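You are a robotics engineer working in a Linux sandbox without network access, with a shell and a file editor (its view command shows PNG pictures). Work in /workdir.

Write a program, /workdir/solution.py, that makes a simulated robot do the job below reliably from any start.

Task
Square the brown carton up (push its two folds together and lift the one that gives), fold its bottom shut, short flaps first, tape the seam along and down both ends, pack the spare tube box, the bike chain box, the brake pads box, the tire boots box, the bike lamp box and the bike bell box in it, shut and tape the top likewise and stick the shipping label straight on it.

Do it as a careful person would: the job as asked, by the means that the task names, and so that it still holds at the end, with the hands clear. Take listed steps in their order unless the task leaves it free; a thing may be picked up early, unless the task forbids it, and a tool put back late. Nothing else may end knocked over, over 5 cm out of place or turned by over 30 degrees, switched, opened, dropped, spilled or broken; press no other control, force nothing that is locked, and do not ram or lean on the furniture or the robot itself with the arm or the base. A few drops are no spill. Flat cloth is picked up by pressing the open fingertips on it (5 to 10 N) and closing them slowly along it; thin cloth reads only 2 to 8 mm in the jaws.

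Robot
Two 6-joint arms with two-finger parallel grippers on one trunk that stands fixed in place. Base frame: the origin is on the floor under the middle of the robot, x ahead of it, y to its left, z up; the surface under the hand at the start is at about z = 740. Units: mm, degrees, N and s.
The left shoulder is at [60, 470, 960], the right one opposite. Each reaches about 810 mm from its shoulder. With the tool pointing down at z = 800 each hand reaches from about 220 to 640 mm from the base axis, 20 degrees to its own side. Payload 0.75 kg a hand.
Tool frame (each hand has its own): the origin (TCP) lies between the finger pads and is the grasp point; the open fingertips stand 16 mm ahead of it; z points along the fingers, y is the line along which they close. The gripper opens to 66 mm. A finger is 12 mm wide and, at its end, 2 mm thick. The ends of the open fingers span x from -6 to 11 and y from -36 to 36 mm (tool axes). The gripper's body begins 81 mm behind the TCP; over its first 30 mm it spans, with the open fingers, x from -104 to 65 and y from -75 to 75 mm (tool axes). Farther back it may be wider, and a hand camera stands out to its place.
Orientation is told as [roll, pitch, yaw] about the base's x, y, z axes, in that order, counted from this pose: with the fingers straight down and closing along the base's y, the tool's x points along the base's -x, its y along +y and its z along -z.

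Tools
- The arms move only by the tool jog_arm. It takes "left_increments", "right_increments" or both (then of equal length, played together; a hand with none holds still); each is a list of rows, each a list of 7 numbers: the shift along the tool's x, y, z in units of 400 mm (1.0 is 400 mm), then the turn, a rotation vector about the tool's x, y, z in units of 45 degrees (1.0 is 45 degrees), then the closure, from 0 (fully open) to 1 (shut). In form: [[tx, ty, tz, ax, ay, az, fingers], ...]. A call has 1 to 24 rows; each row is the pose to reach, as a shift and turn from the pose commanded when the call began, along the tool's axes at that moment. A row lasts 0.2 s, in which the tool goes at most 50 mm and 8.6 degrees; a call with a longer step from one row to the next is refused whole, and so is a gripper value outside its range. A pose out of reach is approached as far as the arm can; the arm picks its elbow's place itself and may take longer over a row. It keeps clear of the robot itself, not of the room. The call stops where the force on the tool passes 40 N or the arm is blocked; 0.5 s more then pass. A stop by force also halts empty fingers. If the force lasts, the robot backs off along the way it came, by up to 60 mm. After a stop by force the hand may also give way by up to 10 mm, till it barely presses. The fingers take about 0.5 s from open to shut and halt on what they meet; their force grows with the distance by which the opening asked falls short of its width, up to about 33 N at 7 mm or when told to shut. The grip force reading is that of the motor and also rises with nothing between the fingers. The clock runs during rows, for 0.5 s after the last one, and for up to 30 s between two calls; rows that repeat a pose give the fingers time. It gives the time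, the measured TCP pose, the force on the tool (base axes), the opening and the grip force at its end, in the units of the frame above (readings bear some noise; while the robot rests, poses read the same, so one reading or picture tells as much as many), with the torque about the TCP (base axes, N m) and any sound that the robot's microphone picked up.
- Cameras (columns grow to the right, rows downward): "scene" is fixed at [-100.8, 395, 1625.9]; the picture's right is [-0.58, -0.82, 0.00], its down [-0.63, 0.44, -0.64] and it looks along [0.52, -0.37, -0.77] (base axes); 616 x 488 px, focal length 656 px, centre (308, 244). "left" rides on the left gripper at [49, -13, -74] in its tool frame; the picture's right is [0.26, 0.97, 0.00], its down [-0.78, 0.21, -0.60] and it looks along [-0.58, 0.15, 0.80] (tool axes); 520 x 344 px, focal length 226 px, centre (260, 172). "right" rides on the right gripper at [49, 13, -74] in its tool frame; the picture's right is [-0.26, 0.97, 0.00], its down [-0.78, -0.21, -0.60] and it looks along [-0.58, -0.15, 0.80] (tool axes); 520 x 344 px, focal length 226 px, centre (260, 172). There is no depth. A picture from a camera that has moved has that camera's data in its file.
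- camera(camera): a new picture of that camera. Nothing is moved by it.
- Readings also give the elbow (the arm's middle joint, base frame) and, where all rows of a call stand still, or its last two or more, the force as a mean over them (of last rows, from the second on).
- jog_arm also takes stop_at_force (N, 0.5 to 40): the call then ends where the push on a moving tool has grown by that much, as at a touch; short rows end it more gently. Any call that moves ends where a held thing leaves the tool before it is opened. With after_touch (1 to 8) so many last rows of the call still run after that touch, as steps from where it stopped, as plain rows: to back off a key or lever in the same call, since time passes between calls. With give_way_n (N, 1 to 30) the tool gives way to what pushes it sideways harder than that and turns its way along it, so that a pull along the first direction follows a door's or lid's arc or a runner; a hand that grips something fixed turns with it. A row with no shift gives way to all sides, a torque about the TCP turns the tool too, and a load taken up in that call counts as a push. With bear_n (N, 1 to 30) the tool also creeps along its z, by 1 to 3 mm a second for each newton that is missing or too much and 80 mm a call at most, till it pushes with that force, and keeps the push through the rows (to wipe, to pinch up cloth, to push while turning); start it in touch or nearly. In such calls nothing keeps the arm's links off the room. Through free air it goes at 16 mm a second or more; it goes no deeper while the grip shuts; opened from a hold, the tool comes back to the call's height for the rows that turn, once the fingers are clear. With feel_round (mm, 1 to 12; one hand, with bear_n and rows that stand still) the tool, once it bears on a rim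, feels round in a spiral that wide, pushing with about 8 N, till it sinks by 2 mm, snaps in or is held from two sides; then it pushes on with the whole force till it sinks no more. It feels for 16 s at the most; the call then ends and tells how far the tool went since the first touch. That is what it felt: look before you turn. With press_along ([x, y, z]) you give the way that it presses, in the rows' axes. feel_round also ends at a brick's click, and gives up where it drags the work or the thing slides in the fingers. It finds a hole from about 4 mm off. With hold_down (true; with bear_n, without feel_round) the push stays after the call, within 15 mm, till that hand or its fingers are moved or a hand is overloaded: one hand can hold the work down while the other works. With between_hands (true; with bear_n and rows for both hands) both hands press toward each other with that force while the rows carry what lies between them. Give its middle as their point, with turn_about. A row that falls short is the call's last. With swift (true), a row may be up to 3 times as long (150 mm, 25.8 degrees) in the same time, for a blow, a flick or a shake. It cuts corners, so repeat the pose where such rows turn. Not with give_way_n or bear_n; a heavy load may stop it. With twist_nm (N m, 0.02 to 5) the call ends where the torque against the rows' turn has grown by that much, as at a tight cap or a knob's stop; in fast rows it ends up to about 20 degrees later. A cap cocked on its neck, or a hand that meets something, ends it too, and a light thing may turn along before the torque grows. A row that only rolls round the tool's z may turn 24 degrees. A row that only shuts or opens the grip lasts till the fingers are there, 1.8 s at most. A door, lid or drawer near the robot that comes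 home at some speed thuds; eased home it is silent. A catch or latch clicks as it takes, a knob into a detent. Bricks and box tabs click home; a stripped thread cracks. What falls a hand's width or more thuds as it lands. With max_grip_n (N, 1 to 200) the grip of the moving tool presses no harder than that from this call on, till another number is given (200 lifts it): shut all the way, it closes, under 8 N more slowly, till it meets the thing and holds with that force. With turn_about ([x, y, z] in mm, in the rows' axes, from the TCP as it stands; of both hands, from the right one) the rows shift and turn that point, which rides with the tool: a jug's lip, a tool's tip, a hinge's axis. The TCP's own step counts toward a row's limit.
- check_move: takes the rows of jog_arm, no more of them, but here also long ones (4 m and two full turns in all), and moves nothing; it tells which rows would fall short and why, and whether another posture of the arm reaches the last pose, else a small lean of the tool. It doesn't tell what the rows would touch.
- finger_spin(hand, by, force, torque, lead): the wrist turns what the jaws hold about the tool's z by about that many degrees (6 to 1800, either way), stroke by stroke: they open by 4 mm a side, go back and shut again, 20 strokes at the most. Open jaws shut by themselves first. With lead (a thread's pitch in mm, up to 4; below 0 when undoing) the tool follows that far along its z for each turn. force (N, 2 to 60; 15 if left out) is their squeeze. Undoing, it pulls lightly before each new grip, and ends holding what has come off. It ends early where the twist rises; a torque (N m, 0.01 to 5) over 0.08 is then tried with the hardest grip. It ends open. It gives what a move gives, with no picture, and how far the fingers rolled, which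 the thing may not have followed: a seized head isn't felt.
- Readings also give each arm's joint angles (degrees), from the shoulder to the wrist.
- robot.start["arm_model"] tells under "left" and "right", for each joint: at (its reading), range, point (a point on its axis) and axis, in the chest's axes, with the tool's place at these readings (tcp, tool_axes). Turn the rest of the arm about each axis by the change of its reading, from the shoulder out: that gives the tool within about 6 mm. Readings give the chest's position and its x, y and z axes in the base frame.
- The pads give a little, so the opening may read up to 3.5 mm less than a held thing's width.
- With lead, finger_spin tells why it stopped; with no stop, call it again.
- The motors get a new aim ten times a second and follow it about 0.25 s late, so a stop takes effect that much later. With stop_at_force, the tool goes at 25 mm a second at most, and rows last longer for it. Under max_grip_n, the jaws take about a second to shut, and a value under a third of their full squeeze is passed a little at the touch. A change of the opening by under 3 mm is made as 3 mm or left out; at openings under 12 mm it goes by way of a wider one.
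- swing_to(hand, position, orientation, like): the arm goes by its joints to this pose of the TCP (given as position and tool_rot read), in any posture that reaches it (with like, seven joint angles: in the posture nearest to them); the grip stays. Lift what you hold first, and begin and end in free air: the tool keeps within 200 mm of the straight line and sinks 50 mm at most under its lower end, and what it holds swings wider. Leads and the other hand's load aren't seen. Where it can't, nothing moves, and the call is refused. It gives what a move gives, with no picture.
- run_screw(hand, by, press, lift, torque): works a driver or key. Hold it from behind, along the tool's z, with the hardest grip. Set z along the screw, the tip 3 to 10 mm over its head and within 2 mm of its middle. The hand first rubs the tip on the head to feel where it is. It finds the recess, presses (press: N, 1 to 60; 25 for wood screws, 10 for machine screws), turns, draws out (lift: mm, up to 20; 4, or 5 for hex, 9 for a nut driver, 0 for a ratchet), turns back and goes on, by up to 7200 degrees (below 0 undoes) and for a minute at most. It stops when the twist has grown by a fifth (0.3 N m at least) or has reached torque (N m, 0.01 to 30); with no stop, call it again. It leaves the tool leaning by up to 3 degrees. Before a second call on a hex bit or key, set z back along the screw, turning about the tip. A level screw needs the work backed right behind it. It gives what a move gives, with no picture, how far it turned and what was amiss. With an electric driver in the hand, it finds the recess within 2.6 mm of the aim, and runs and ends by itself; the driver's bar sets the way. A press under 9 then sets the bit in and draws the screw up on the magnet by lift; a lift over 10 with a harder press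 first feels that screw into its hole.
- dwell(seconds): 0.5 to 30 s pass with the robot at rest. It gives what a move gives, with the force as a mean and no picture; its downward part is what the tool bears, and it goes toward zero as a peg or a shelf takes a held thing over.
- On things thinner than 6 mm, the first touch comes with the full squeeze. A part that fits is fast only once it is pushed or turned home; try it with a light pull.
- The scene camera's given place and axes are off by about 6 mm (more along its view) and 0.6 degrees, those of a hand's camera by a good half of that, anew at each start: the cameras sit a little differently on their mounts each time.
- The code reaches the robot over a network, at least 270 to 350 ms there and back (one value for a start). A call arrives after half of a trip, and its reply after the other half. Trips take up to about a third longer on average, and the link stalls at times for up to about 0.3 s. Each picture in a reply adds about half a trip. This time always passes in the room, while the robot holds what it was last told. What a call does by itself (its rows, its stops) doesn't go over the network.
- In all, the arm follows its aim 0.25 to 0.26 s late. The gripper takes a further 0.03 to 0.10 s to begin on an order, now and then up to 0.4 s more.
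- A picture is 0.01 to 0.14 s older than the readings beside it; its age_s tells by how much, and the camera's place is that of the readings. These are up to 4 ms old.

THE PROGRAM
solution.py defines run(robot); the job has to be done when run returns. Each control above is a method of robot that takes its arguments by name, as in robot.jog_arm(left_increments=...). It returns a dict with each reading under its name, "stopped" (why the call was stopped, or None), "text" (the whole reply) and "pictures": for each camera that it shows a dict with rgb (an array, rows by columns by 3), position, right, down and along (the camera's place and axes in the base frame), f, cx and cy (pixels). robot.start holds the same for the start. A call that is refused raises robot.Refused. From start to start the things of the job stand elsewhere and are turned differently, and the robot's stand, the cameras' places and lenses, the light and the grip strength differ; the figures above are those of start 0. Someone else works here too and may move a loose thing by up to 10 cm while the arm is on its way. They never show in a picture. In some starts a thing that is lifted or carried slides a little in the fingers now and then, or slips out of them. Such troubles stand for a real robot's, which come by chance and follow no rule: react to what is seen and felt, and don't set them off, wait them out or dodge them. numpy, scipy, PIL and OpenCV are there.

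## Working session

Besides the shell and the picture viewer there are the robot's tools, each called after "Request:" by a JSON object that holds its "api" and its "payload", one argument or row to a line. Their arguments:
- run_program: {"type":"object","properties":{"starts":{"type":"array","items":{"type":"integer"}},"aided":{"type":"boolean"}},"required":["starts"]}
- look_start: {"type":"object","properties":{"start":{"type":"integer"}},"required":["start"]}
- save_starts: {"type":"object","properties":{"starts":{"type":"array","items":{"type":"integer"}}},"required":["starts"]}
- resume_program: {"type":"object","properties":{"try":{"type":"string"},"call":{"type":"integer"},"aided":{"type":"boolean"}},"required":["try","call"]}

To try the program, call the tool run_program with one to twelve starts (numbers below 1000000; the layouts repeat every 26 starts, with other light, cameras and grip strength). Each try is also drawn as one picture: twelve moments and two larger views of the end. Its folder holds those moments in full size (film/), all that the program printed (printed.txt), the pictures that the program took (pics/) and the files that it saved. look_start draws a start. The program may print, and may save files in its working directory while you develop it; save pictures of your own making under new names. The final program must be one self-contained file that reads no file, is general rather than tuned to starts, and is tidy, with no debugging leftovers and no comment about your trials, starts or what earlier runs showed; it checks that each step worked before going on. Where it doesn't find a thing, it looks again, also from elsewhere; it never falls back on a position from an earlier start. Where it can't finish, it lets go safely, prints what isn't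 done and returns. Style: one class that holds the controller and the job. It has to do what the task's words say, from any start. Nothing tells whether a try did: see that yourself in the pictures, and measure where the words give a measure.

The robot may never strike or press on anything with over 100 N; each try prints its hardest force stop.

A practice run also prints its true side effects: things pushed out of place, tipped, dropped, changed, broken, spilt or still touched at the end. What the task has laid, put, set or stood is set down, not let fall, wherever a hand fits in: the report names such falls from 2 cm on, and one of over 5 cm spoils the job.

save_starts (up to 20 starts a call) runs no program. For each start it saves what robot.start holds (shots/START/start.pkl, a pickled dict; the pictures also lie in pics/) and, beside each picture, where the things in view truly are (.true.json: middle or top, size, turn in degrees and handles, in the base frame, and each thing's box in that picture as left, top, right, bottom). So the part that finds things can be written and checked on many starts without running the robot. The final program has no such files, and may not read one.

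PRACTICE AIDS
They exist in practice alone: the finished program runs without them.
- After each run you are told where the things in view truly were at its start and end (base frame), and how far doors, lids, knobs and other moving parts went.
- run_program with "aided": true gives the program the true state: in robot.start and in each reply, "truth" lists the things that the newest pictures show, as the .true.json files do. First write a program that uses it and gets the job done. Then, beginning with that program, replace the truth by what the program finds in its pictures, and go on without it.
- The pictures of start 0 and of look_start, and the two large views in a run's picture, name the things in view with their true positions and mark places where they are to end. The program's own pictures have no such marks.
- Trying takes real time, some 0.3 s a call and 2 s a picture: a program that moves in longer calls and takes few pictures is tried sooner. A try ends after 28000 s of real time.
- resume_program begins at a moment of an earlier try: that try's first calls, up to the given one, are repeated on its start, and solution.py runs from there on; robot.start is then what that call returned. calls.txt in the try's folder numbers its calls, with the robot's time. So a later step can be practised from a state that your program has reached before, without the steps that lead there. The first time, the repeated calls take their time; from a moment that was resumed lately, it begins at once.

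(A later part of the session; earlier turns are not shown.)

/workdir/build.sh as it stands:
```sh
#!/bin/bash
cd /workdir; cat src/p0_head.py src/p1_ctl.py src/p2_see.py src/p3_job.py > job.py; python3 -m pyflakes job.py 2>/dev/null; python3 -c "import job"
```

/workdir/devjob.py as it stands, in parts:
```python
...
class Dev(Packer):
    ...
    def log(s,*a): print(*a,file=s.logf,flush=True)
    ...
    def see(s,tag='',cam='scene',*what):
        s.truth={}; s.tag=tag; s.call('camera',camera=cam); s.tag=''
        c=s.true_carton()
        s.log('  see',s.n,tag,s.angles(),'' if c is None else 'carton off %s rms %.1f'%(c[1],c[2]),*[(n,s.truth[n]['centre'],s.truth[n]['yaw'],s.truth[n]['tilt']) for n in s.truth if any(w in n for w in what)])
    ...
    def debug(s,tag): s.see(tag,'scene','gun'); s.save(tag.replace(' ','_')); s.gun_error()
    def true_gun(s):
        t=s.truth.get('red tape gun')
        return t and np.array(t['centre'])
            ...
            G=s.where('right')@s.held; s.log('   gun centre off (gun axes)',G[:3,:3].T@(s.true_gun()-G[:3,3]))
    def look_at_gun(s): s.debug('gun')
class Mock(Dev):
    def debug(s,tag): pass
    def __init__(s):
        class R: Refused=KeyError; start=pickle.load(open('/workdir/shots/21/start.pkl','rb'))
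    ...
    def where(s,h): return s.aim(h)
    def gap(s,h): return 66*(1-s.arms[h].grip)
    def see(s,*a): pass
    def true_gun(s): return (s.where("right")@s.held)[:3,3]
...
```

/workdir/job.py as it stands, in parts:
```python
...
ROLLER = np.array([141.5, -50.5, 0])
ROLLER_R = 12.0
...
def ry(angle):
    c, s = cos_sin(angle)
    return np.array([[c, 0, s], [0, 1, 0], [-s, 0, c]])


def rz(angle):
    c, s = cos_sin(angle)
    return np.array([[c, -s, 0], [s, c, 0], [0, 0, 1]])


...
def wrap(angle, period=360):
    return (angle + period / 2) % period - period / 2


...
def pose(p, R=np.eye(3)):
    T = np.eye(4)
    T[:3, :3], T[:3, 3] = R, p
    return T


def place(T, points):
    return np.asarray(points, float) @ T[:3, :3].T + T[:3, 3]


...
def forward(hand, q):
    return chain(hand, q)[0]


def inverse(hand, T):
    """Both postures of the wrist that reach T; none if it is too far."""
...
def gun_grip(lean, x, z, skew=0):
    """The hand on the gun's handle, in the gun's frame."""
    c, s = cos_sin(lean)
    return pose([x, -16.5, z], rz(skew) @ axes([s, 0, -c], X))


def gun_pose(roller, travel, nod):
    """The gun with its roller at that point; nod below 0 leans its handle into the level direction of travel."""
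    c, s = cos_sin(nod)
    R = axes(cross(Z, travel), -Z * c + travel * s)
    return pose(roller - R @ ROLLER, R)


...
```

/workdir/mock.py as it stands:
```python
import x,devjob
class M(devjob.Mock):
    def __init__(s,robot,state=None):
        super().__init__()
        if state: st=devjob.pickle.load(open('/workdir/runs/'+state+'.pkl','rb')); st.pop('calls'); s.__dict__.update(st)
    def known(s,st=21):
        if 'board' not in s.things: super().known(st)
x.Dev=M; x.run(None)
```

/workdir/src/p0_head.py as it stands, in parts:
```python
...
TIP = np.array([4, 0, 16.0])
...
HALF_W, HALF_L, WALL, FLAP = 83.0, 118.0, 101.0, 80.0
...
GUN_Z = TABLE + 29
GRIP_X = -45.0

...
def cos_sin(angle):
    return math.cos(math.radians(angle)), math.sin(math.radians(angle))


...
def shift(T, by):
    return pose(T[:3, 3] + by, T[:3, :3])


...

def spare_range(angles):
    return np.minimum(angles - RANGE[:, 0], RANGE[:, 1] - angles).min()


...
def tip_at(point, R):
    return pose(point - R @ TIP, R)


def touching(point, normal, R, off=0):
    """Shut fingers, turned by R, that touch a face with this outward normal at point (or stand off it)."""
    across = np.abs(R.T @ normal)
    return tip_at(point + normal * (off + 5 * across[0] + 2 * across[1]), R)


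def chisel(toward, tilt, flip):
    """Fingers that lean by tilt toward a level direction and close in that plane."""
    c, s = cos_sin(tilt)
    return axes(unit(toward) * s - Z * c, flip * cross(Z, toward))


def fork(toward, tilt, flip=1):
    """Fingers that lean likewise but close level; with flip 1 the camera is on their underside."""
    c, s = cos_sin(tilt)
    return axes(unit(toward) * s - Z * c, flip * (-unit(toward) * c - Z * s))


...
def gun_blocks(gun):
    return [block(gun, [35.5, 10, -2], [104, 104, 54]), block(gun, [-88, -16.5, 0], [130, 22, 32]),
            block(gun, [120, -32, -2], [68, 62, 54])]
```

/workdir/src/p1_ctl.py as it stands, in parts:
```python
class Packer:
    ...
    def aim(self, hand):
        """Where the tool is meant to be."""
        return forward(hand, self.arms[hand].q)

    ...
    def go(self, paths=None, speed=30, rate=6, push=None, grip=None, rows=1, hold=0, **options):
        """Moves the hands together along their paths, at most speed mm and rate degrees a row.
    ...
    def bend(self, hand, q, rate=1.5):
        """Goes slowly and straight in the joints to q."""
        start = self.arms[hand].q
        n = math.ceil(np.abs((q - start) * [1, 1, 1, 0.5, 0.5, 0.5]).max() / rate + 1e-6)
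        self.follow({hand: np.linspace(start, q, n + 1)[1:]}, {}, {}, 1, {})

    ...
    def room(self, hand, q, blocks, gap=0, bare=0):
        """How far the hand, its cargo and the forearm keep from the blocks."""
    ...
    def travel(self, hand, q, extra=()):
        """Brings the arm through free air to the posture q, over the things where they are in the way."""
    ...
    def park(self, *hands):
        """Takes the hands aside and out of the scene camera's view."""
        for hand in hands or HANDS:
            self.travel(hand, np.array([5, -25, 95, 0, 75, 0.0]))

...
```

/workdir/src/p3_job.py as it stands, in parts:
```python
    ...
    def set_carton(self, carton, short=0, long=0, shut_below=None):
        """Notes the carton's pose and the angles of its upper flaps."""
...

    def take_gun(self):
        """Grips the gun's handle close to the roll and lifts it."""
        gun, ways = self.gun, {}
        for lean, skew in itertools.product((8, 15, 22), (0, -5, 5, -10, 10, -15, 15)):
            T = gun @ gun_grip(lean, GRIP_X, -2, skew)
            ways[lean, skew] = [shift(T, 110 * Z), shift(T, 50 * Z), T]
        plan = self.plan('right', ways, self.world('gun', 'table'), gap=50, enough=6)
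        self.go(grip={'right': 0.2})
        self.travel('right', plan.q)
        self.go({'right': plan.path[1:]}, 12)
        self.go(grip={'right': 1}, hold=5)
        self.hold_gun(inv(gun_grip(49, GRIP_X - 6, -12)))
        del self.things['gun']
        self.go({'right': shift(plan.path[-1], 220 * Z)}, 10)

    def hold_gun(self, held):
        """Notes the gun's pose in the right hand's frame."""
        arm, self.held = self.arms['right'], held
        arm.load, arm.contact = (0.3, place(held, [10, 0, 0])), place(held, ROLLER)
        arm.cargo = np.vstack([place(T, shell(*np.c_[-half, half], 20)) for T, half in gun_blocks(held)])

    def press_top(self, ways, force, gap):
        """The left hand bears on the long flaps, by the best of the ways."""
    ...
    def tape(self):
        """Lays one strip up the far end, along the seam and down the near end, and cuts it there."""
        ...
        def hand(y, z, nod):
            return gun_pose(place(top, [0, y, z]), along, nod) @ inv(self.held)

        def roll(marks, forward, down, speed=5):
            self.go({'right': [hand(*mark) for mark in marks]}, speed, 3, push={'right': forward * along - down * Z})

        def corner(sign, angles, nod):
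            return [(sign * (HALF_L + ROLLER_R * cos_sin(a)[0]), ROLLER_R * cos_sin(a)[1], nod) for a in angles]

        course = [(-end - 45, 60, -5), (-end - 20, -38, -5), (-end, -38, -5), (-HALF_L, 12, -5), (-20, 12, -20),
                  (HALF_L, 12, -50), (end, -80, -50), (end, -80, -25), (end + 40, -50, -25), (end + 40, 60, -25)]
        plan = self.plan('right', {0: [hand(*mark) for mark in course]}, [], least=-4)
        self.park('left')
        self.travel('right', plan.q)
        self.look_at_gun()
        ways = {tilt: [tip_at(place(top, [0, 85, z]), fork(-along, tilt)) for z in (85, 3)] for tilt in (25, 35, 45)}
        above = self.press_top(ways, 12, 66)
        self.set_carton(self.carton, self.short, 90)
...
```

```bash
cd /workdir && cat > s_gun.py <<'E'
from devjob import *
H=inv(gun_grip(44,-40,-4))
top=pose([400,-90,923],rz(53))
qe=inverse('right',gun_pose(place(top,[0,-175,60]),top[:3,1],0)@inv(H))
print([q.astype(int) for q in qe])
for x,yaw in ((439,10),(455,-15),(455,20),(530,0),(600,-15),(600,20),(600,5)):
    g=pose([x,-345,769],rz(yaw))
    T=g@gun_grip(40,-40,-4)
    for q in inverse('right',T):
        for q4 in (q[3],wrap(q[3]+180)-180):
            pass
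        q=q+[0,-30,0,0,0,0]
        print(x,yaw,q.astype(int),[ '%.1f'%(-(forward('right',p)@H)[2,2]) for p in np.linspace(q,qe[0],7)])
E
python3 s_gun.py
```

```text
[array([ 18,  19,  54,  26,  67, -36]), array([  18,   19,   54, -153,  -67,  143])]
439 10 [  20   -6  145 -166   29   -3] ['-0.9', '-0.7', '-0.6', '-0.5', '-0.5', '-0.3', '0.0']
439 10 [ 20  -6 145  13 -29 176] ['-0.9', '-0.9', '-0.7', '-0.4', '-0.2', '-0.0', '0.0']
455 -15 [  33   -4  136 -109   30  -26] ['-0.9', '-0.8', '-0.7', '-0.6', '-0.4', '-0.2', '0.0']
455 -15 [ 33  -4 136  70 -30 153] ['-0.9', '-0.9', '-0.8', '-0.5', '-0.2', '0.0', '0.0']
455 20 [ 12  -5 142 168  26   4] ['-0.9', '-0.7', '-0.4', '-0.1', '0.1', '0.1', '0.0']
455 20 [  12   -5  142  -11  -26 -175] ['-0.9', '-0.9', '-0.7', '-0.5', '-0.2', '-0.1', '0.0']
530 0 [  19    0  126 -138   19  -24] ['-0.9', '-0.8', '-0.6', '-0.5', '-0.4', '-0.2', '0.0']
530 0 [ 19   0 126  41 -19 155] ['-0.9', '-0.9', '-0.7', '-0.4', '-0.2', '0.0', '0.0']
600 -15 [ 22   7 107 -86  22 -64] ['-0.9', '-0.8', '-0.7', '-0.5', '-0.3', '-0.2', '0.0']
600 -15 [ 22   7 107  93 -22 115] ['-0.9', '-0.9', '-0.7', '-0.3', '-0.0', '0.1', '0.0']
600 20 [  7   6 110 125   9  44] ['-0.9', '-0.7', '-0.4', '-0.1', '0.1', '0.1', '0.0']
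600 20 [   7    6  110  -54   -9 -135] ['-0.9', '-0.9', '-0.7', '-0.5', '-0.3', '-0.1', '0.0']
600 5 [  14    5  111 -139    8  -33] ['-0.9', '-0.7', '-0.6', '-0.4', '-0.3', '-0.2', '0.0']
600 5 [ 14   5 111  40  -8 146] ['-0.9', '-0.9', '-0.7', '-0.4', '-0.1', '0.0', '0.0']
```

```bash
cd /workdir && python3 - <<'E'
p=open('src/p0_head.py').read()
p=p.replace('''def spare_range(angles):''','''def nudged(hand, q, by):
    """The posture nearest to q with the tool shifted, and free to turn a little."""
    goal = forward(hand, q)[:3, 3] + by
    return least_squares(lambda p: np.r_[forward(hand, p)[:3, 3] - goal, (p - q) / 3], q).x


def spare_range(angles):''').replace('GRIP_X = -45.0','GRIP_X, GRIP_Z = -40.0, -4.0')
open('src/p0_head.py','w').write(p)
p=open('src/p3_job.py').read()
a=p.index("    def take_gun(self):"); b=p.index("    def hold_gun(self")
p=p[:a]+'''    def gun_postures(self, gun):
        """The right arm's postures high over, just over and on the handle of the gun as it lies."""
        grip = gun @ gun_grip(40, GRIP_X, GRIP_Z)
        postures = [q for q in inverse('right', grip) if spare_range(q) > 8]
        if not postures:
            raise RuntimeError('the tape gun is out of reach')
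        q = max(postures, key=spare_range)
        return [nudged('right', q, by * Z - back * gun[:3, 0]) for by, back in ((170, 10), (60, 15))] + [q]

    def take_gun(self):
        """Grips the gun's handle close to the roll, so that its end comes to rest under the hand, and lifts it."""
        high, over, on = self.gun_postures(self.gun)
        self.go(grip={'right': 0.15})
        self.travel('right', high)
        self.bend('right', over, 3)
        self.bend('right', on, 1)
        self.go(grip={'right': 1}, hold=5)
        self.hold_gun(inv(gun_grip(44, GRIP_X, GRIP_Z)))
        del self.things['gun']
        self.bend('right', over, 1)
        self.bend('right', high, 2)

    def put_gun_back(self):
        high, over, on = self.gun_postures(self.gun_home)
        self.travel('right', high)
        self.bend('right', over, 2)
        self.bend('right', on, 0.8)
        self.hold_gun(None)
        self.go(grip={'right': 0.15}, hold=5)
        self.bend('right', over, 1.5)
        self.bend('right', high, 3)
        self.things['gun'] = gun_blocks(self.gun_home)

'''+p[b:]
p=p.replace('''        arm, self.held = self.arms['right'], held
''','''        arm, self.held = self.arms['right'], held
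        if held is None:
            arm.load, arm.contact, arm.cargo = None, TIP, None
            return
''')
a=p.index("        course = [(-end - 45")
p=p[:a]+'''        course = [(-end - 45, 60, 5), (-end - 20, -45, 20), (-end, -45, 20), (-HALF_L, 12, 0), (-20, 12, -20),
                  (HALF_L, 12, -50), (end, -80, -50), (end, -80, -25), (end + 40, -50, -25), (end + 40, 60, -25)]
        plan = self.plan('right', {0: [hand(*mark) for mark in course]}, [], least=-4)
        self.park('left')
        self.travel('right', plan.q)
        self.look_at_gun()
        ways = {tilt: [tip_at(place(top, [0, y, z]), fork(-along, tilt)) for y, z in ((150, 70), (90, 80), (90, 3))]
                for tilt in (25, 35, 45)}
        self.press_top(ways, 12, 66)
        self.set_carton(self.carton, self.short, 90)
        roll(course[1:2], 0, 0, 15)
        roll(course[2:3], 0, 0, 3)
        roll(course[2:3], 6, 0)
        self.debug('far')
        roll([(-end, 0, 15)], 6, -2)
        self.debug('far up')
        for angle, nod in ((30, 10), (60, 5), (90, 0)):
            roll(corner(-1, [angle], nod), 5 * cos_sin(angle)[0] + 1, 5 * cos_sin(angle)[1], 3)
        roll([(-30, 12, -8)], 2, 5)
        self.debug('mid')
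        held = self.aim('left')
        self.go({'left': shift(held, 15 * Z)}, 5, push={'left': np.zeros(3)})
        self.go({'left': [shift(held, 50 * along + 25 * Z), shift(held, 100 * along + 60 * Z)]}, 15)
        self.debug('off')
        ways = {(yaw, flip): [touching(place(top, [55, -20, 0]), Z, chisel(rz(yaw) @ -across, 47, flip), off)
                              for off in (50, 0)] for yaw in (-30, -15, 0, 15, 30) for flip in (1, -1)}
        above = self.press_top(ways, 10, 0)
        self.debug('hold')
        roll(course[5:6], 2, 5)
        self.debug('edge')
        for angle in (60, 30, 0):
            roll(corner(1, [angle], -50), -5 * cos_sin(angle)[0], 5 * cos_sin(angle)[1] + 1, 3)
        roll(course[6:7], -5, 2)
        self.debug('down')
        for nod in (-40, -35, -30, -25):
            roll([(end + max(0, nod + 38) * 0.4, -80, nod)], -4, 0)
            self.debug('cut%d' % nod)
        roll(course[8:], 0, 0, 10)
        self.go({'left': above}, 10, push={'left': np.zeros(3)})
'''
open('src/p3_job.py','w').write(p)
p=open('devjob.py').read()
p=p.replace("    def look_at_gun(s): s.debug('gun')","""    def look_at_gun(s):
        s.debug('gun'); s.see('gun','right')""")
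open('devjob.py','w').write(p)
E
cat > x.py <<'E'
from devjob import *
def run(robot):
    d=Dev(robot,'047_start21/long'); s=d
    d.take_gun(); d.debug('lifted'); d.see('lifted','right')
    d.tape(); d.debug('taped')
    d.put_gun_back(); d.park(); d.debug('back')
E
./build.sh; python3 mock.py
```

```text
Traceback (most recent call last):
  File "/workdir/mock.py", line 8, in <module>
    x.Dev=M; x.run(None)
             ~~~~~^^^^^^
  File "/workdir/x.py", line 4, in run
    d.take_gun(); d.debug('lifted'); d.see('lifted','right')
    ~~~~~~~~~~^^
  File "/workdir/job.py", line 728, in take_gun
    high, over, on = self.gun_postures(self.gun)
                     ~~~~~~~~~~~~~~~~~^^^^^^^^^^
  File "/workdir/job.py", line 722, in gun_postures
    raise RuntimeError('the tape gun is out of reach')
RuntimeError: the tape gun is out of reach
```

```bash
cd /workdir && python3 - <<'E'
p=open('src/p3_job.py').read()
a=p.index("        grip = gun @ gun_grip(40, GRIP_X, GRIP_Z)"); b=p.index("    def take_gun(self):")
p=p[:a]+'''        for skew in (0, -3, 3, -6, 6, -10, 10):
            for q in inverse('right', gun @ gun_grip(40, GRIP_X, GRIP_Z, skew)):
                above = [nudged('right', q, by * Z - back * gun[:3, 0]) for by, back in ((170, 10), (60, 15))]
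                if spare_range(np.array(above + [q]) - self.arms['right'].offset) > 5:
                    return above + [q]
        raise RuntimeError('the tape gun is out of reach')

'''+p[b:]
open('src/p3_job.py','w').write(p)
E
./build.sh; python3 mock.py
```

```text
  plan r 0 19 ease 32 99 [ 15  22  51  30  71 -36]
  plan l 25 20 ease 35 99 [ 71  17  79 -15  62  38]
  plan l (30, 1) 19 ease 20 99 [  43   42   50 -137  -61   24]
```

Request:
{"api": "resume_program", "payload": {
  "try": "runs/047_start21",
  "call": 112,
  "aided": true
}}

```text
start 21: the program ran to its end; ended at 434 s after 82 calls; force stops 0; side effects: none; picture: runs/051_start21/film.png
truly, at the start (base frame, mm): brown carton middle [405.0, 35.0, 742.0], turned -90.0 degrees; spare tube box middle [535.0, 345.0, 760.0], turned -4.0 degrees; brown carton inside top [360.0, 35.0, 823.0], turned -90.0 degrees; bike chain box middle [525.0, 240.0, 752.0], turned 3.0 degrees; brake pads box middle [410.0, 350.0, 751.0], turned 5.0 degrees; tire boots box middle [405.0, 245.0, 751.0], turned -6.0 degrees; bike lamp box middle [305.0, 345.0, 757.0], turned -86.0 degrees; bike bell box middle [305.0, 240.0, 759.0], turned -95.0 degrees; shipping label middle [490.0, -500.0, 815.0], turned -90.0 degrees; brown carton back bottom flap middle [314.0, -125.0, 751.0], turned to 0.0 degrees (shut 90.0, open 0.0); brown carton back wall middle [405.0, -125.0, 751.0], turned to 178.0 degrees (shut 90.0, open 0.0); brown carton front bottom flap middle [314.0, 35.0, 742.0], turned to 0.0 degrees (shut 90.0, open 0.0); brown carton left bottom flap middle [318.0, 70.0, 748.0], turned to 0.0 degrees (shut 90.0, open 0.0); brown carton back top flap middle [496.0, -125.0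, 751.0], turned to 0.0 degrees (shut 90.0, open 0.0); brown carton left wall middle [405.0, 70.0, 748.0], turned to 2.0 degrees (shut 90.0, open 0.0); brown carton front top flap middle [496.0, 35.0, 742.0], turned to 0.0 degrees (shut 90.0, open 0.0)
truly, at the end (base frame, mm): brown carton middle [344.0, -159.0, 871.0], turned -36.0 degrees; spare tube box middle [535.0, 345.0, 760.0], turned -4.0 degrees; brown carton inside top [393.0, -93.0, 916.0], turned -36.0 degrees; bike chain box middle [525.0, 240.0, 752.0], turned 3.0 degrees; brake pads box middle [410.0, 350.0, 751.0], turned 5.0 degrees; tire boots box middle [405.0, 246.0, 751.0], turned -5.0 degrees; bike lamp box middle [305.0, 345.0, 757.0], turned -86.0 degrees; bike bell box middle [305.0, 240.0, 759.0], turned -95.0 degrees; shipping label middle [490.0, -500.0, 815.0], turned -90.0 degrees; brown carton front bottom flap middle [369.0, -126.0, 922.0], turned to 90.7 degrees (shut 90.0, open 0.0); brown carton right bottom flap middle [456.0, -139.0, 912.0], turned to 99.5 degrees (shut 90.0, open 0.0); brown carton right wall middle [488.0, -163.0, 871.0], turned to 88.8 degrees (shut 90.0, open 0.0); label feeder middle [516.0, -500.0, 777.0], turned -90.0 degrees; red tape gun middle [443.0, -352.0, 769.0], turned 8.0 degrees
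truly, parts that move: brown carton back bottom flap turns from 90 (shut) to 0 (open) degrees: 0 at the start, -1.4 to 90.7 on the way, 90.7 at the end; brown carton back wall turns from 90 (shut) to 0 (open) degrees: 178 at the start, 91.2 to 178 on the way, 91.2 at the end; brown carton front bottom flap turns from 90 (shut) to 0 (open) degrees: 0 at the start, 0 to 90.8 on the way, 90.7 at the end; brown carton left bottom flap turns from 90 (shut) to 0 (open) degrees: 0 at the start, 0 to 101 on the way, 100.2 at the end; brown carton back top flap turns from 90 (shut) to 0 (open) degrees: 0 at the start, 0 to 1.7 on the way, 1 at the end; brown carton left wall turns from 90 (shut) to 0 (open) degrees: 2 at the start, 2 to 88.8 on the way, 88.8 at the end; brown carton front top flap turns from 90 (shut) to 0 (open) degrees: 0 at the start, 0 to 1.6 on the way, 1.6 at the end; brown carton right wall turns from 90 (shut) to 0 (open) degrees: 87.5 at the start, 87.5 to 88.8 on the way, 88.8 at the end
```

```bash
cd /workdir && W=170 ./last.sh 5 0.72 240,0,560,300 | grep -v SAVED
```

```text
runs/051_start21
resumed 047_start21/long
#113 r[379 -175 1012]e[-3 -1 -2]F[1 0 -4]g56
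#117 r[401 -375 815]e[-1 0 -2]F[-6 -4 2]g56
#118 r[415 -372 754]e[0 0 -1]F[-5 -2 4]g56
#119 r[415 -372 753]e[-1 0 -2]F[-6 -3 5]g22
#120 r[402 -374 816]e[0 1 -1]F[6 4 -12]g22
#121 r[409 -374 931]e[-1 -1 -1]F[7 2 -12]g22
  see 122 lifted kbf=53 kw=91 fbf=53 lbf=100 lw=88 rbf=99 rw=88 carton off [0.1 0.  0.  0.6] rms 0.6 ('red tape gun', [429.0, -356.0, 955.0], 7.0, 18)
   gun centre off (gun axes) [ 4.2 -0.5 -0.9]
  see 123 lifted kbf=53 kw=91 fbf=53 lbf=100 lw=88 rbf=99 rw=88 carton off [0.1 0.  0.  0.6] rms 0.6
  plan r 0 19 ease 32 99 [ 15  22  51  30  71 -36]
  see 129 gun kbf=53 kw=91 fbf=53 rbf=99 rtf=0 rw=88 carton off [ 0.4  0.3 -0.1  0.8] rms 0.6 ('red tape gun', [586.0, -236.0, 1116.0], 92.0, 97)
   gun centre off (gun axes) [ 1.2  2.3 -1.5]
  see 130 gun kbf=53 kw=91 fbf=53 rbf=99 rtf=0 rw=88 carton off [ 0.4  0.3 -0.1  0.8] rms 0.6
  plan l 25 20 ease 35 99 [ 71  17  79 -15  62  38]
#131 l[386 444 1181]e[-2 2 0]F[5 0 5]
#134 l[326 -41 937]e[3 -1 12]F[1 -2 10]
#135 l[327 -40 925]e[4 -1 -1]F[0 5 14]
#136 r[594 -228 1025]e[0 -1 1]F[1 0 0]g22
#137 r[579 -216 1019]e[1 -1 -4]F[19 4 -3]g22
#138 r[576 -211 1019]e[-1 4 -4]F[16 0 -4]g22
  see 139 far kbf=90 kw=91 fbf=90 lbf=100 ltf=0 lw=88 rbf=99 carton off [0.2 0.4 0.2 0.9] rms 0.6 ('red tape gun', [575.0, -224.0, 987.0], 122.0, 97)
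   gun centre off (gun axes) [ 1.7  0.7 -1.5]
#140 r[565 -202 1072]e[-2 6 -3]F[7 -2 -9]g22
  see 141 far up kbf=90 kw=91 fbf=90 lbf=100 ltf=0 lw=88 rbf=99 carton off [-0.2  0.6 -0.1  1.2] rms 0.7 ('red tape gun', [567.0, -217.0, 1041.0], 115.0, 97)
   gun centre off (gun axes) [ 1.1  2.  -1.7]
#142 r[554 -192 1078]e[-1 6 -9]F[19 2 -1]g22
#143 r[540 -185 1084]e[0 2 -13]F[18 4 -1]g22
#144 r[527 -177 1089]e[4 -2 -13]F[16 6 -1]g22
#145 r[431 -104 1109]e[-3 4 3]F[7 7 8]g22 rip, rip, rip
  see 146 mid kbf=90 kw=91 fbf=90 lbf=101 ltf=0 lw=88 rbf=99 carton off [-0.5  0.7 -0.1  0.8] rms 0.4 ('red tape gun', [440.0, -126.0, 1082.0], 5.0, 95)
   gun centre off (gun axes) [2.8 0.1 0.2]
#147 l[324 -38 939]e[1 1 -1]F[0 -1 -5]
#148 l[245 21 986]e[2 0 1]F[3 -10 -1]
  see 149 off kbf=90 kw=91 fbf=90 lbf=101 ltf=0 lw=88 rbf=99 carton off [-0.3  0.8 -0.2  0.8] rms 0.7 ('red tape gun', [440.0, -126.0, 1082.0], 5.0, 96)
   gun centre off (gun axes) [ 2.   0.1 -0.2]
  plan l (30, 1) 19 ease 20 99 [  43   42   50 -137  -61   24]
#150 l[244 22 986]e[1 1 1]F[4 -11 0]
#156 l[445 -61 926]e[1 1 2]F[0 -1 3]
#157 l[446 -61 924]e[2 1 -1]F[2 0 18]
  see 158 hold kbf=90 ktf=1 kw=91 fbf=90 lbf=101 lw=88 rbf=99 rw=88 carton off [-0.7  0.4 -0.2  0.7] rms 0.6 ('red tape gun', [439.0, -126.0, 1082.0], 4.0, 95)
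   gun centre off (gun axes) [2.2 0.1 0.8]
#159 r[344 -38 1095]e[-1 2 6]F[0 -8 3]g22 rip, rip
#160 r[247 30 1070]e[-6 2 -3]F[1 -11 -1]g22 rip, rip, rip, rip
#161 r[211 55 1062]e[-11 4 -6]F[1 -10 -6]g22 rip
  see 162 edge kbf=90 ktf=0 kw=91 fbf=90 lbf=101 ltf=0 lw=88 rbf=99 rw=88 carton off [-1.  -0.3 -0.2  0.8] rms 0.6 ('red tape gun', [227.0, 23.0, 1053.0], -33.0, 92)
   gun centre off (gun axes) [ 3.7 -2.4  3.9]
#163 r[214 55 1056]e[-4 1 -10]F[-1 -10 -5]g22
#164 r[216 56 1055]e[2 -2 -7]F[-2 -10 -5]g22
#165 r[217 57 1053]e[3 -2 -4]F[-3 4 -1]g22
#166 r[216 57 975]e[2 -1 -1]F[-5 5 0]g22
  see 167 down kbf=90 ktf=0 kw=91 fbf=90 lbf=101 lw=88 rbf=99 rw=88 carton off [-1.1 -0.2 -0.3  0.7] rms 0.6 ('red tape gun', [232.0, 25.0, 968.0], -34.0, 92)
   gun centre off (gun axes) [ 3.5 -0.8  3.1]
#168 r[223 48 994]e[-10 4 1]F[-6 16 -3]g22
  see 169 cut-40 kbf=90 ktf=0 kw=91 fbf=90 lbf=100 lw=88 rbf=99 rw=88 carton off [-1.1 -0.2 -0.3  0.7] rms 0.6 ('red tape gun', [238.0, 16.0, 981.0], -35.0, 92)
   gun centre off (gun axes) [ 3.2 -0.6  4. ]
#170 r[230 43 1003]e[-13 6 4]F[-8 17 -2]g22
  see 171 cut-35 kbf=90 ktf=0 kw=91 fbf=90 lbf=100 lw=88 rbf=99 rw=88 carton off [-1.1 -0.2 -0.3  0.7] rms 0.6 ('red tape gun', [242.0, 12.0, 988.0], -34.0, 92)
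   gun centre off (gun axes) [ 1.6 -1.6  5.4]
#172 r[237 38 1012]e[-16 8 8]F[-8 18 1]g22
  see 173 cut-30 kbf=90 ktf=0 kw=91 fbf=90 lbf=100 lw=88 rbf=99 rw=88 carton off [-0.7 -0.8 -0.   0.7] rms 0.7 ('red tape gun', [248.0, 7.0, 994.0], -35.0, 91)
   gun centre off (gun axes) [ 2.5 -1.3  6.3]
#174 r[246 32 1020]e[-16 10 11]F[-8 16 3]g22
  see 175 cut-25 kbf=90 ktf=0 kw=91 fbf=90 lbf=100 ltf=0 lw=88 rbf=99 rw=88 carton off [-0.6 -1.1  0.1  0.8] rms 0.6 ('red tape gun', [255.0, 3.0, 999.0], -36.0, 91)
   gun centre off (gun axes) [ 1.9 -2.   6.4]
#176 r[234 42 1147]e[0 0 -2]F[-1 -14 -11]g22
#177 l[444 -61 971]e[1 1 -3]F[1 -2 -5]
  see 178 taped kbf=90 ktf=1 kw=91 fbf=90 lbf=100 ltf=0 lw=88 rbf=99 rw=88 carton off [-0.5 -0.4  0.3  0.8] rms 0.6 ('red tape gun', [244.0, 13.0, 1127.0], -38.0, 90)
   gun centre off (gun axes) [ 3.3 -1.8  4.5]
#184 r[400 -375 814]e[-2 -1 -3]F[-6 -2 0]g22
#185 r[416 -372 756]e[1 0 0]F[-6 -1 2]g22
#186 r[416 -373 754]e[0 0 -1]F[-4 -2 4]g56
#187 r[403 -374 818]e[1 0 1]F[5 3 -6]g56
#188 r[409 -372 934]e[-1 1 2]F[6 2 -5]g56
  see 194 back fbf=90 rbf=99 rw=88 carton off [-1.3  0.2  0.4  0.6] rms 0.6 ('red tape gun', [443.0, -352.0, 769.0], 8.0, 0)
```

View /workdir/v/a.png

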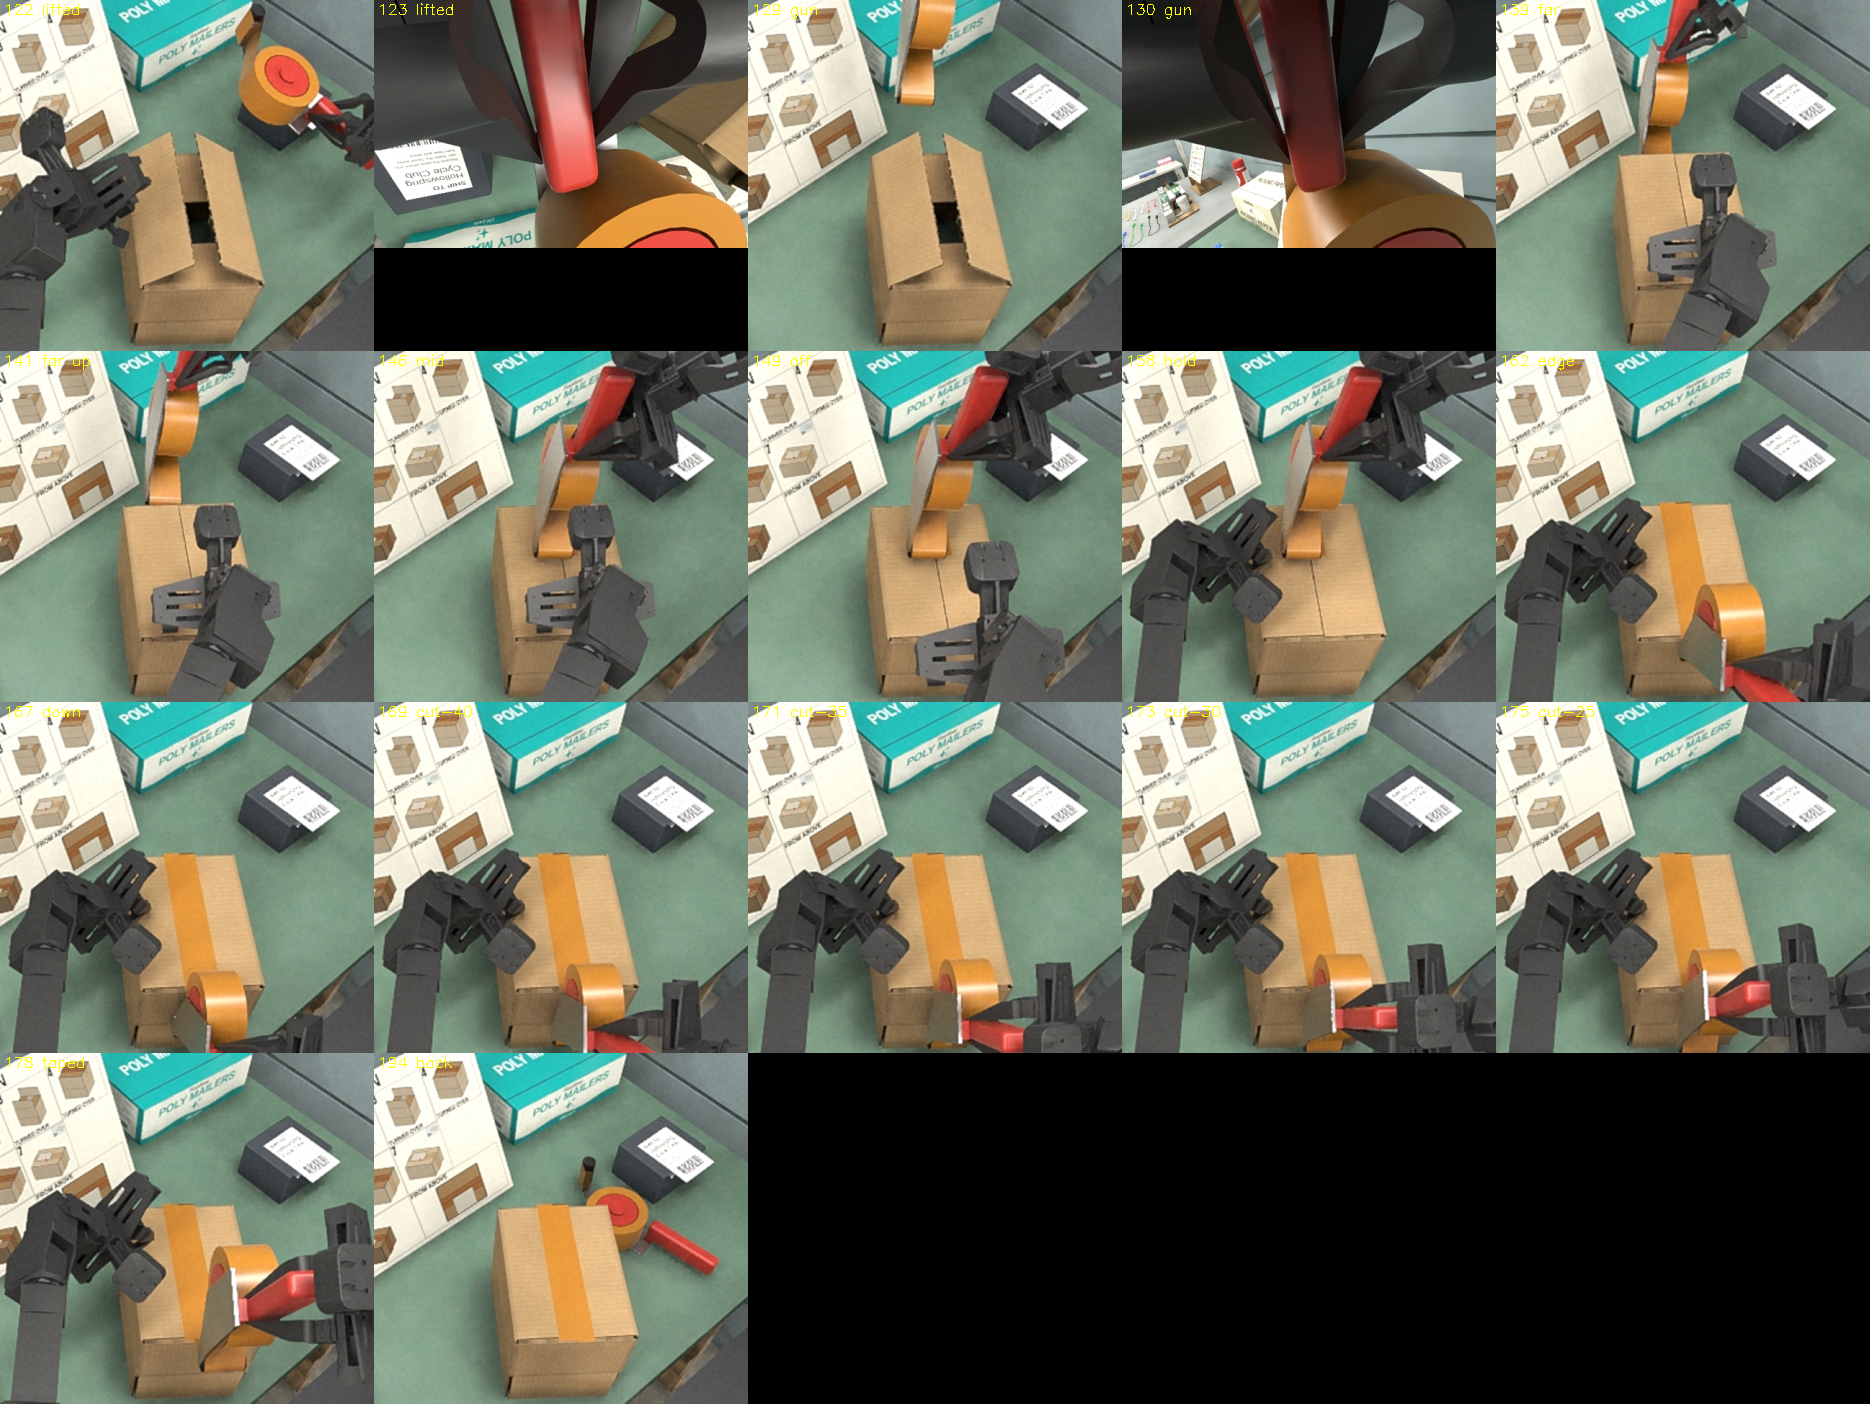

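```bash
cd /workdir && python3 - <<'E'
p=open('devjob.py').read()
p=p.replace("    def look_at_gun(s):\n","""    def fix_gun(s):
        s.see('','scene','gun'); G=s.where('right')@s.held; t=s.truth['red tape gun']
        f=lambda a:np.degrees(np.arccos((G[:3,:3]@ry(a))[2,2]))-t['tilt']; a=least_squares(lambda a:f(a[0]),[0.]).x[0]
        e=G[:3,:3].T@(s.true_gun()-G[:3,3]); s.log('   fix gun',e,a); s.hold_gun(s.held@pose(e*[1,0,1],ry(a)))
    def look_at_gun(s): s.fix_gun()
    def look_at_gun0(s):
""").replace("    def debug(s,tag): pass","    def debug(s,tag): pass\n    def fix_gun(s): s.hold_gun(inv(gun_grip(51,-42,-8)))")
open('devjob.py','w').write(p)
E
cat > x.py <<'E'
from devjob import *
def run(robot):
    d=Dev(robot,'051_start21/far'); s=d; d.verbose=0
    top=shift(d.carton,1.5*Z); along=top[:3,1]; end=130
    hand=lambda y,z,nod: gun_pose(place(top,[0,y,z]),along,nod)@inv(s.held)
    def roll(marks,forward,down,speed=5,log=1):
        k=len(d.sounds)
        s.go({'right':[hand(*m) for m in marks]},speed,3,push={'right':forward*along-down*Z})
        if log: d.log('      ',marks[-1],forward,down,'roller at',place(inv(top)@s.where('right')@s.held,ROLLER),d.gap('right'),d.reading.get('right_wrist_force'),d.reading.get('right_ft_torque'),d.sounds[k:])
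    roll([(-end-20,-45,20)],0,0); d.fix_gun()
    roll([(-end-20,-70,20)],0,0)
    roll([(-end,-70,20)],0,0,2)
    for F in (2,4,5,6,7,8,9,10):
        roll([(-end,-70,20)],F,0); roll([(-end,-40,20)],F,-1)
        d.debug('F%d'%F)
        if any('rip' in x for x in d.sounds): break
        roll([(-end-6,-40,20)],0,0,log=0); roll([(-end-6,-74,20)],0,0,log=0); roll([(-end,-70,20)],0,0,2,log=0)
E
python3 mock.py | tail -n 1
```

```text
       (-130, -40, 20) 10 -1 roller at [  -0. -130.  -40.] 0 [-0.9, -0.9, -0.1] [0.03, 0.01, 0.0] []
```

Request:
{"api": "resume_program", "payload": {
  "try": "runs/051_start21",
  "call": 139,
  "aided": true
}}

```text
start 21: the program ran to its end; ended at 363 s after 25 calls; force stops 0; side effects: bs carton back bottom is still touched; bs carton front bottom is still touched; bs gun is still touched; picture: runs/052_start21/film.png
truly, at the start (base frame, mm): brown carton middle [405.0, 35.0, 742.0], turned -90.0 degrees; spare tube box middle [535.0, 345.0, 760.0], turned -4.0 degrees; brown carton inside top [360.0, 35.0, 823.0], turned -90.0 degrees; bike chain box middle [525.0, 240.0, 752.0], turned 3.0 degrees; brake pads box middle [410.0, 350.0, 751.0], turned 5.0 degrees; tire boots box middle [405.0, 245.0, 751.0], turned -6.0 degrees; bike lamp box middle [305.0, 345.0, 757.0], turned -86.0 degrees; bike bell box middle [305.0, 240.0, 759.0], turned -95.0 degrees; shipping label middle [490.0, -500.0, 815.0], turned -90.0 degrees; brown carton back bottom flap middle [314.0, -125.0, 751.0], turned to 0.0 degrees (shut 90.0, open 0.0); brown carton back wall middle [405.0, -125.0, 751.0], turned to 178.0 degrees (shut 90.0, open 0.0); brown carton front bottom flap middle [314.0, 35.0, 742.0],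 turned to 0.0 degrees (shut 90.0, open 0.0); brown carton left bottom flap middle [318.0, 70.0, 748.0], turned to 0.0 degrees (shut 90.0, open 0.0); brown carton back top flap middle [496.0, -125.0, 751.0], turned to 0.0 degrees (shut 90.0, open 0.0); brown carton left wall middle [405.0, 70.0, 748.0], turned to 2.0 degrees (shut 90.0, open 0.0); brown carton front top flap middle [496.0, 35.0, 742.0], turned to 0.0 degrees (shut 90.0, open 0.0)
truly, at the end (base frame, mm): brown carton middle [344.0, -157.0, 872.0], turned -37.0 degrees; spare tube box middle [535.0, 345.0, 760.0], turned -4.0 degrees; brown carton inside top [393.0, -92.0, 916.0], turned -37.0 degrees; bike chain box middle [525.0, 240.0, 752.0], turned 3.0 degrees; brake pads box middle [410.0, 350.0, 751.0], turned 5.0 degrees; tire boots box middle [405.0, 246.0, 751.0], turned -5.0 degrees; bike lamp box middle [305.0, 345.0, 757.0], turned -86.0 degrees; bike bell box middle [305.0, 240.0, 759.0], turned -95.0 degrees; shipping label middle [490.0, -500.0, 815.0], turned -90.0 degrees; brown carton left bottom flap middle [332.0, -47.0, 911.0], turned to 100.1 degrees (shut 90.0, open 0.0); red tape gun middle [573.0, -224.0, 992.0], turned 144.0 degrees; brown carton left wall middle [301.0, -23.0, 871.0], turned to 88.8 degrees (shut 90.0, open 0.0); brown carton front bottom flap middle [369.0, -125.0, 922.0], turned to 90.7 degrees (shut 90.0, open 0.0); brown carton back bottom flap middle [420.0, -60.0, 922.0], turned to 90.7 degrees (shut 90.0, open 0.0); brown carton back wall middle [445.0, -28.0, 872.0], turned to 91.2 degrees (shut 90.0, open 0.0); brown carton left top flap middle [301.0, -23.0, 784.0], turned to -0.0 degrees (shut 90.0, open 0.0)
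truly, parts that move: brown carton back bottom flap turns from 90 (shut) to 0 (open) degrees: 0 at the start, 0 to 90.7 on the way, 90.7 at the end; brown carton back wall turns from 90 (shut) to 0 (open) degrees: 178 at the start, 91.2 to 178 on the way, 91.2 at the end; brown carton front bottom flap turns from 90 (shut) to 0 (open) degrees: 0 at the start, 0 to 90.7 on the way, 90.7 at the end; brown carton left bottom flap turns from 90 (shut) to 0 (open) degrees: 0 at the start, 0 to 100.1 on the way, 100.1 at the end; brown carton back top flap turns from 90 (shut) to 0 (open) degrees: 0 at the start, 0 to 1.9 on the way, 1.9 at the end; brown carton left wall turns from 90 (shut) to 0 (open) degrees: 2 at the start, 2 to 88.8 on the way, 88.8 at the end; brown carton front top flap turns from 90 (shut) to 0 (open) degrees: 0 at the start, 0 to 1.6 on the way, 1.6 at the end; brown carton right bottom flap turns from 90 (shut) to 0 (open) degrees: 99.4 at the start, 99.4 to 99.4 on the way, 99.4 at the end
```

```bash
cd /workdir && W=170 ./last.sh 5 0.72 240,0,560,300 | grep -v SAVED
```

```text
runs/052_start21
resumed 051_start21/far
       (-150, -45, 20) 0 0 roller at [  -2.3 -150.8  -44.6] 22.0 [-14.8, -3.9, -8.3] [0.09, -0.18, -0.16] []
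  see 141  kbf=90 kw=91 fbf=90 lbf=100 ltf=0 lw=88 carton off [-0.3  0.9 -0.3  1.4] rms 0.7 ('red tape gun', [593.0, -241.0, 989.0], 121.0, 97)
   fix gun [ 4.1  1.7 -3.2] 7.655697619730097
       (-150, -70, 20) 0 0 roller at [  -1.6 -150.8  -70.1] 22.0 [-17.0, -3.4, -7.2] [0.13, -0.19, -0.12] []
       (-130, -70, 20) 0 0 roller at [  -1.3 -130.8  -75.6] 22.0 [19.2, 5.4, -2.6] [0.02, 0.19, 0.1] []
       (-130, -70, 20) 2 0 roller at [   0.1 -126.2  -76.2] 22.0 [18.1, 3.0, -3.3] [-0.28, -0.19, 0.02] []
       (-130, -40, 20) 2 -1 roller at [  -0.6 -127.1  -45.5] 22.0 [3.5, -0.6, -10.2] [-0.03, -0.51, -0.11] []
  see 146 F2 kbf=90 kw=91 fbf=90 lbf=100 ltf=0 lw=88 carton off [-0.3  0.9 -0.3  1.1] rms 0.6 ('red tape gun', [575.0, -227.0, 993.0], 145.0, 90)
   gun centre off (gun axes) [-0.8  0.8 -0. ]
       (-130, -70, 20) 4 0 roller at [   2.3 -126.   -75. ] 22.0 [20.8, 1.8, -1.8] [-0.44, -0.39, 0.01] []
       (-130, -40, 20) 4 -1 roller at [   0.2 -125.3  -45.4] 22.0 [3.2, -1.6, -10.2] [-0.19, -0.67, -0.11] []
  see 152 F4 kbf=90 kw=91 fbf=90 lbf=100 ltf=0 lw=88 carton off [-0.5  0.8 -0.4  1.1] rms 0.7 ('red tape gun', [574.0, -226.0, 995.0], 144.0, 90)
   gun centre off (gun axes) [-2.7  0.5  0.3]
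       (-130, -70, 20) 5 0 roller at [   1.8 -126.   -75.1] 22.0 [20.9, 2.1, -2.9] [-0.38, -0.29, 0.15] []
       (-130, -40, 20) 5 -1 roller at [  -0.6 -125.6  -44.1] 22.0 [5.2, -2.5, -8.7] [-0.16, -0.72, -0.09] []
  see 158 F5 kbf=90 kw=91 fbf=90 lbf=100 ltf=0 lw=88 carton off [-0.5  0.8 -0.4  1.1] rms 0.7 ('red tape gun', [574.0, -225.0, 994.0], 145.0, 90)
   gun centre off (gun axes) [-0.1  0.9 -0.7]
       (-130, -70, 20) 6 0 roller at [   2.2 -125.   -75.2] 22.0 [15.7, -0.1, -6.0] [-0.37, -0.67, -0.12] []
       (-130, -40, 20) 6 -1 roller at [   1.1 -122.9  -44.8] 22.0 [6.0, -2.4, -10.2] [-0.24, -0.81, -0.11] ['rip']
  see 164 F6 kbf=90 kw=91 fbf=90 lbf=100 ltf=0 lw=88 carton off [-0.7  0.7 -0.5  1.1] rms 0.7 ('red tape gun', [573.0, -224.0, 992.0], 144.0, 90)
   gun centre off (gun axes) [0.5 2.  0.7]
```

```bash
cd /workdir
cat > x.py <<'E'
from devjob import *
def run(robot):
    d=Dev(robot,'051_start21/hold'); s=d; d.verbose=0
    top=shift(d.carton,1.5*Z); along=top[:3,1]; end=130
    hand=lambda y,z,nod: gun_pose(place(top,[0,y,z]),along,nod)@inv(s.held)
    def roll(marks,forward,down,speed=5,log=1):
        k=len(d.sounds)
        s.go({'right':[hand(*m) for m in marks]},speed,3,push={'right':forward*along-down*Z})
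        if log: d.log('      ',np.round(marks[-1]),round(forward),round(down),'roller at',place(inv(top)@s.where('right')@s.held,ROLLER),d.arms['right'].q.astype(int),round(d.room('right',d.arms['right'].q,d.things['platform'],20)),d.sounds[k:])
    def corner(sign, angles, nod):
        return [(sign * (HALF_L + ROLLER_R * cos_sin(a)[0]), ROLLER_R * cos_sin(a)[1], nod) for a in angles]
    N=-62
    roll([(60,12,-45)],2,6); d.fix_gun()
    roll([(100,12,N)],2,6); d.debug('a')
    roll([(112,12,N)],2,6)
    for a in (60,30,0): roll(corner(1,[a],N),-6*cos_sin(a)[0],6*cos_sin(a)[1]+1,3)
    d.debug('b')
    for z in (-20,-40,-60,-80): roll([(end,z,N)],-7,2)
    d.debug('c')
    roll([(end+15,-80,N)],0,0); d.debug('d')
    roll([(end+15,-40,N)],0,0); d.debug('e')
E
python3 mock.py
```

```text
       [ 60  12 -45] 2 6 roller at [-0. 60. 12.] [ 84  13  86 -62  63  32] 174 []
       [100  12 -62] 2 6 roller at [ -0. 100.  12.] [ 94  34  65 -69  85  27] 140 []
       [112  12 -62] 2 6 roller at [ -0. 112.  12.] [ 95  36  62 -68  87  26] 135 []
       [124.  10. -62.] -3 6 roller at [  0.  124.   10.4] [ 96  38  58 -68  88  25] 128 []
       [128.   6. -62.] -5 4 roller at [ -0.  128.4   6. ] [ 96  39  58 -68  88  25] 123 []
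       [130.   0. -62.] -6 1 roller at [ -0. 130.   0.] [ 97  39  58 -68  88  26] 117 []
       [130 -20 -62] -7 2 roller at [ -0. 130. -20.] [ 97  40  60 -68  87  29] 100 []
       [130 -40 -62] -7 2 roller at [ -0. 130. -40.] [ 97  41  62 -68  86  32] 85 []
       [130 -60 -62] -7 2 roller at [ -0. 130. -60.] [ 97  42  64 -69  85  34] 71 []
       [130 -80 -62] -7 2 roller at [ -0. 130. -80.] [ 97  44  65 -69  84  37] 61 []
       [145 -80 -62] 0 0 roller at [ -0. 145. -80.] [ 98  46  61 -68  85  35] 50 []
       [145 -40 -62] 0 0 roller at [ -0. 145. -40.] [ 98  44  57 -68  88  30] 77 []
```

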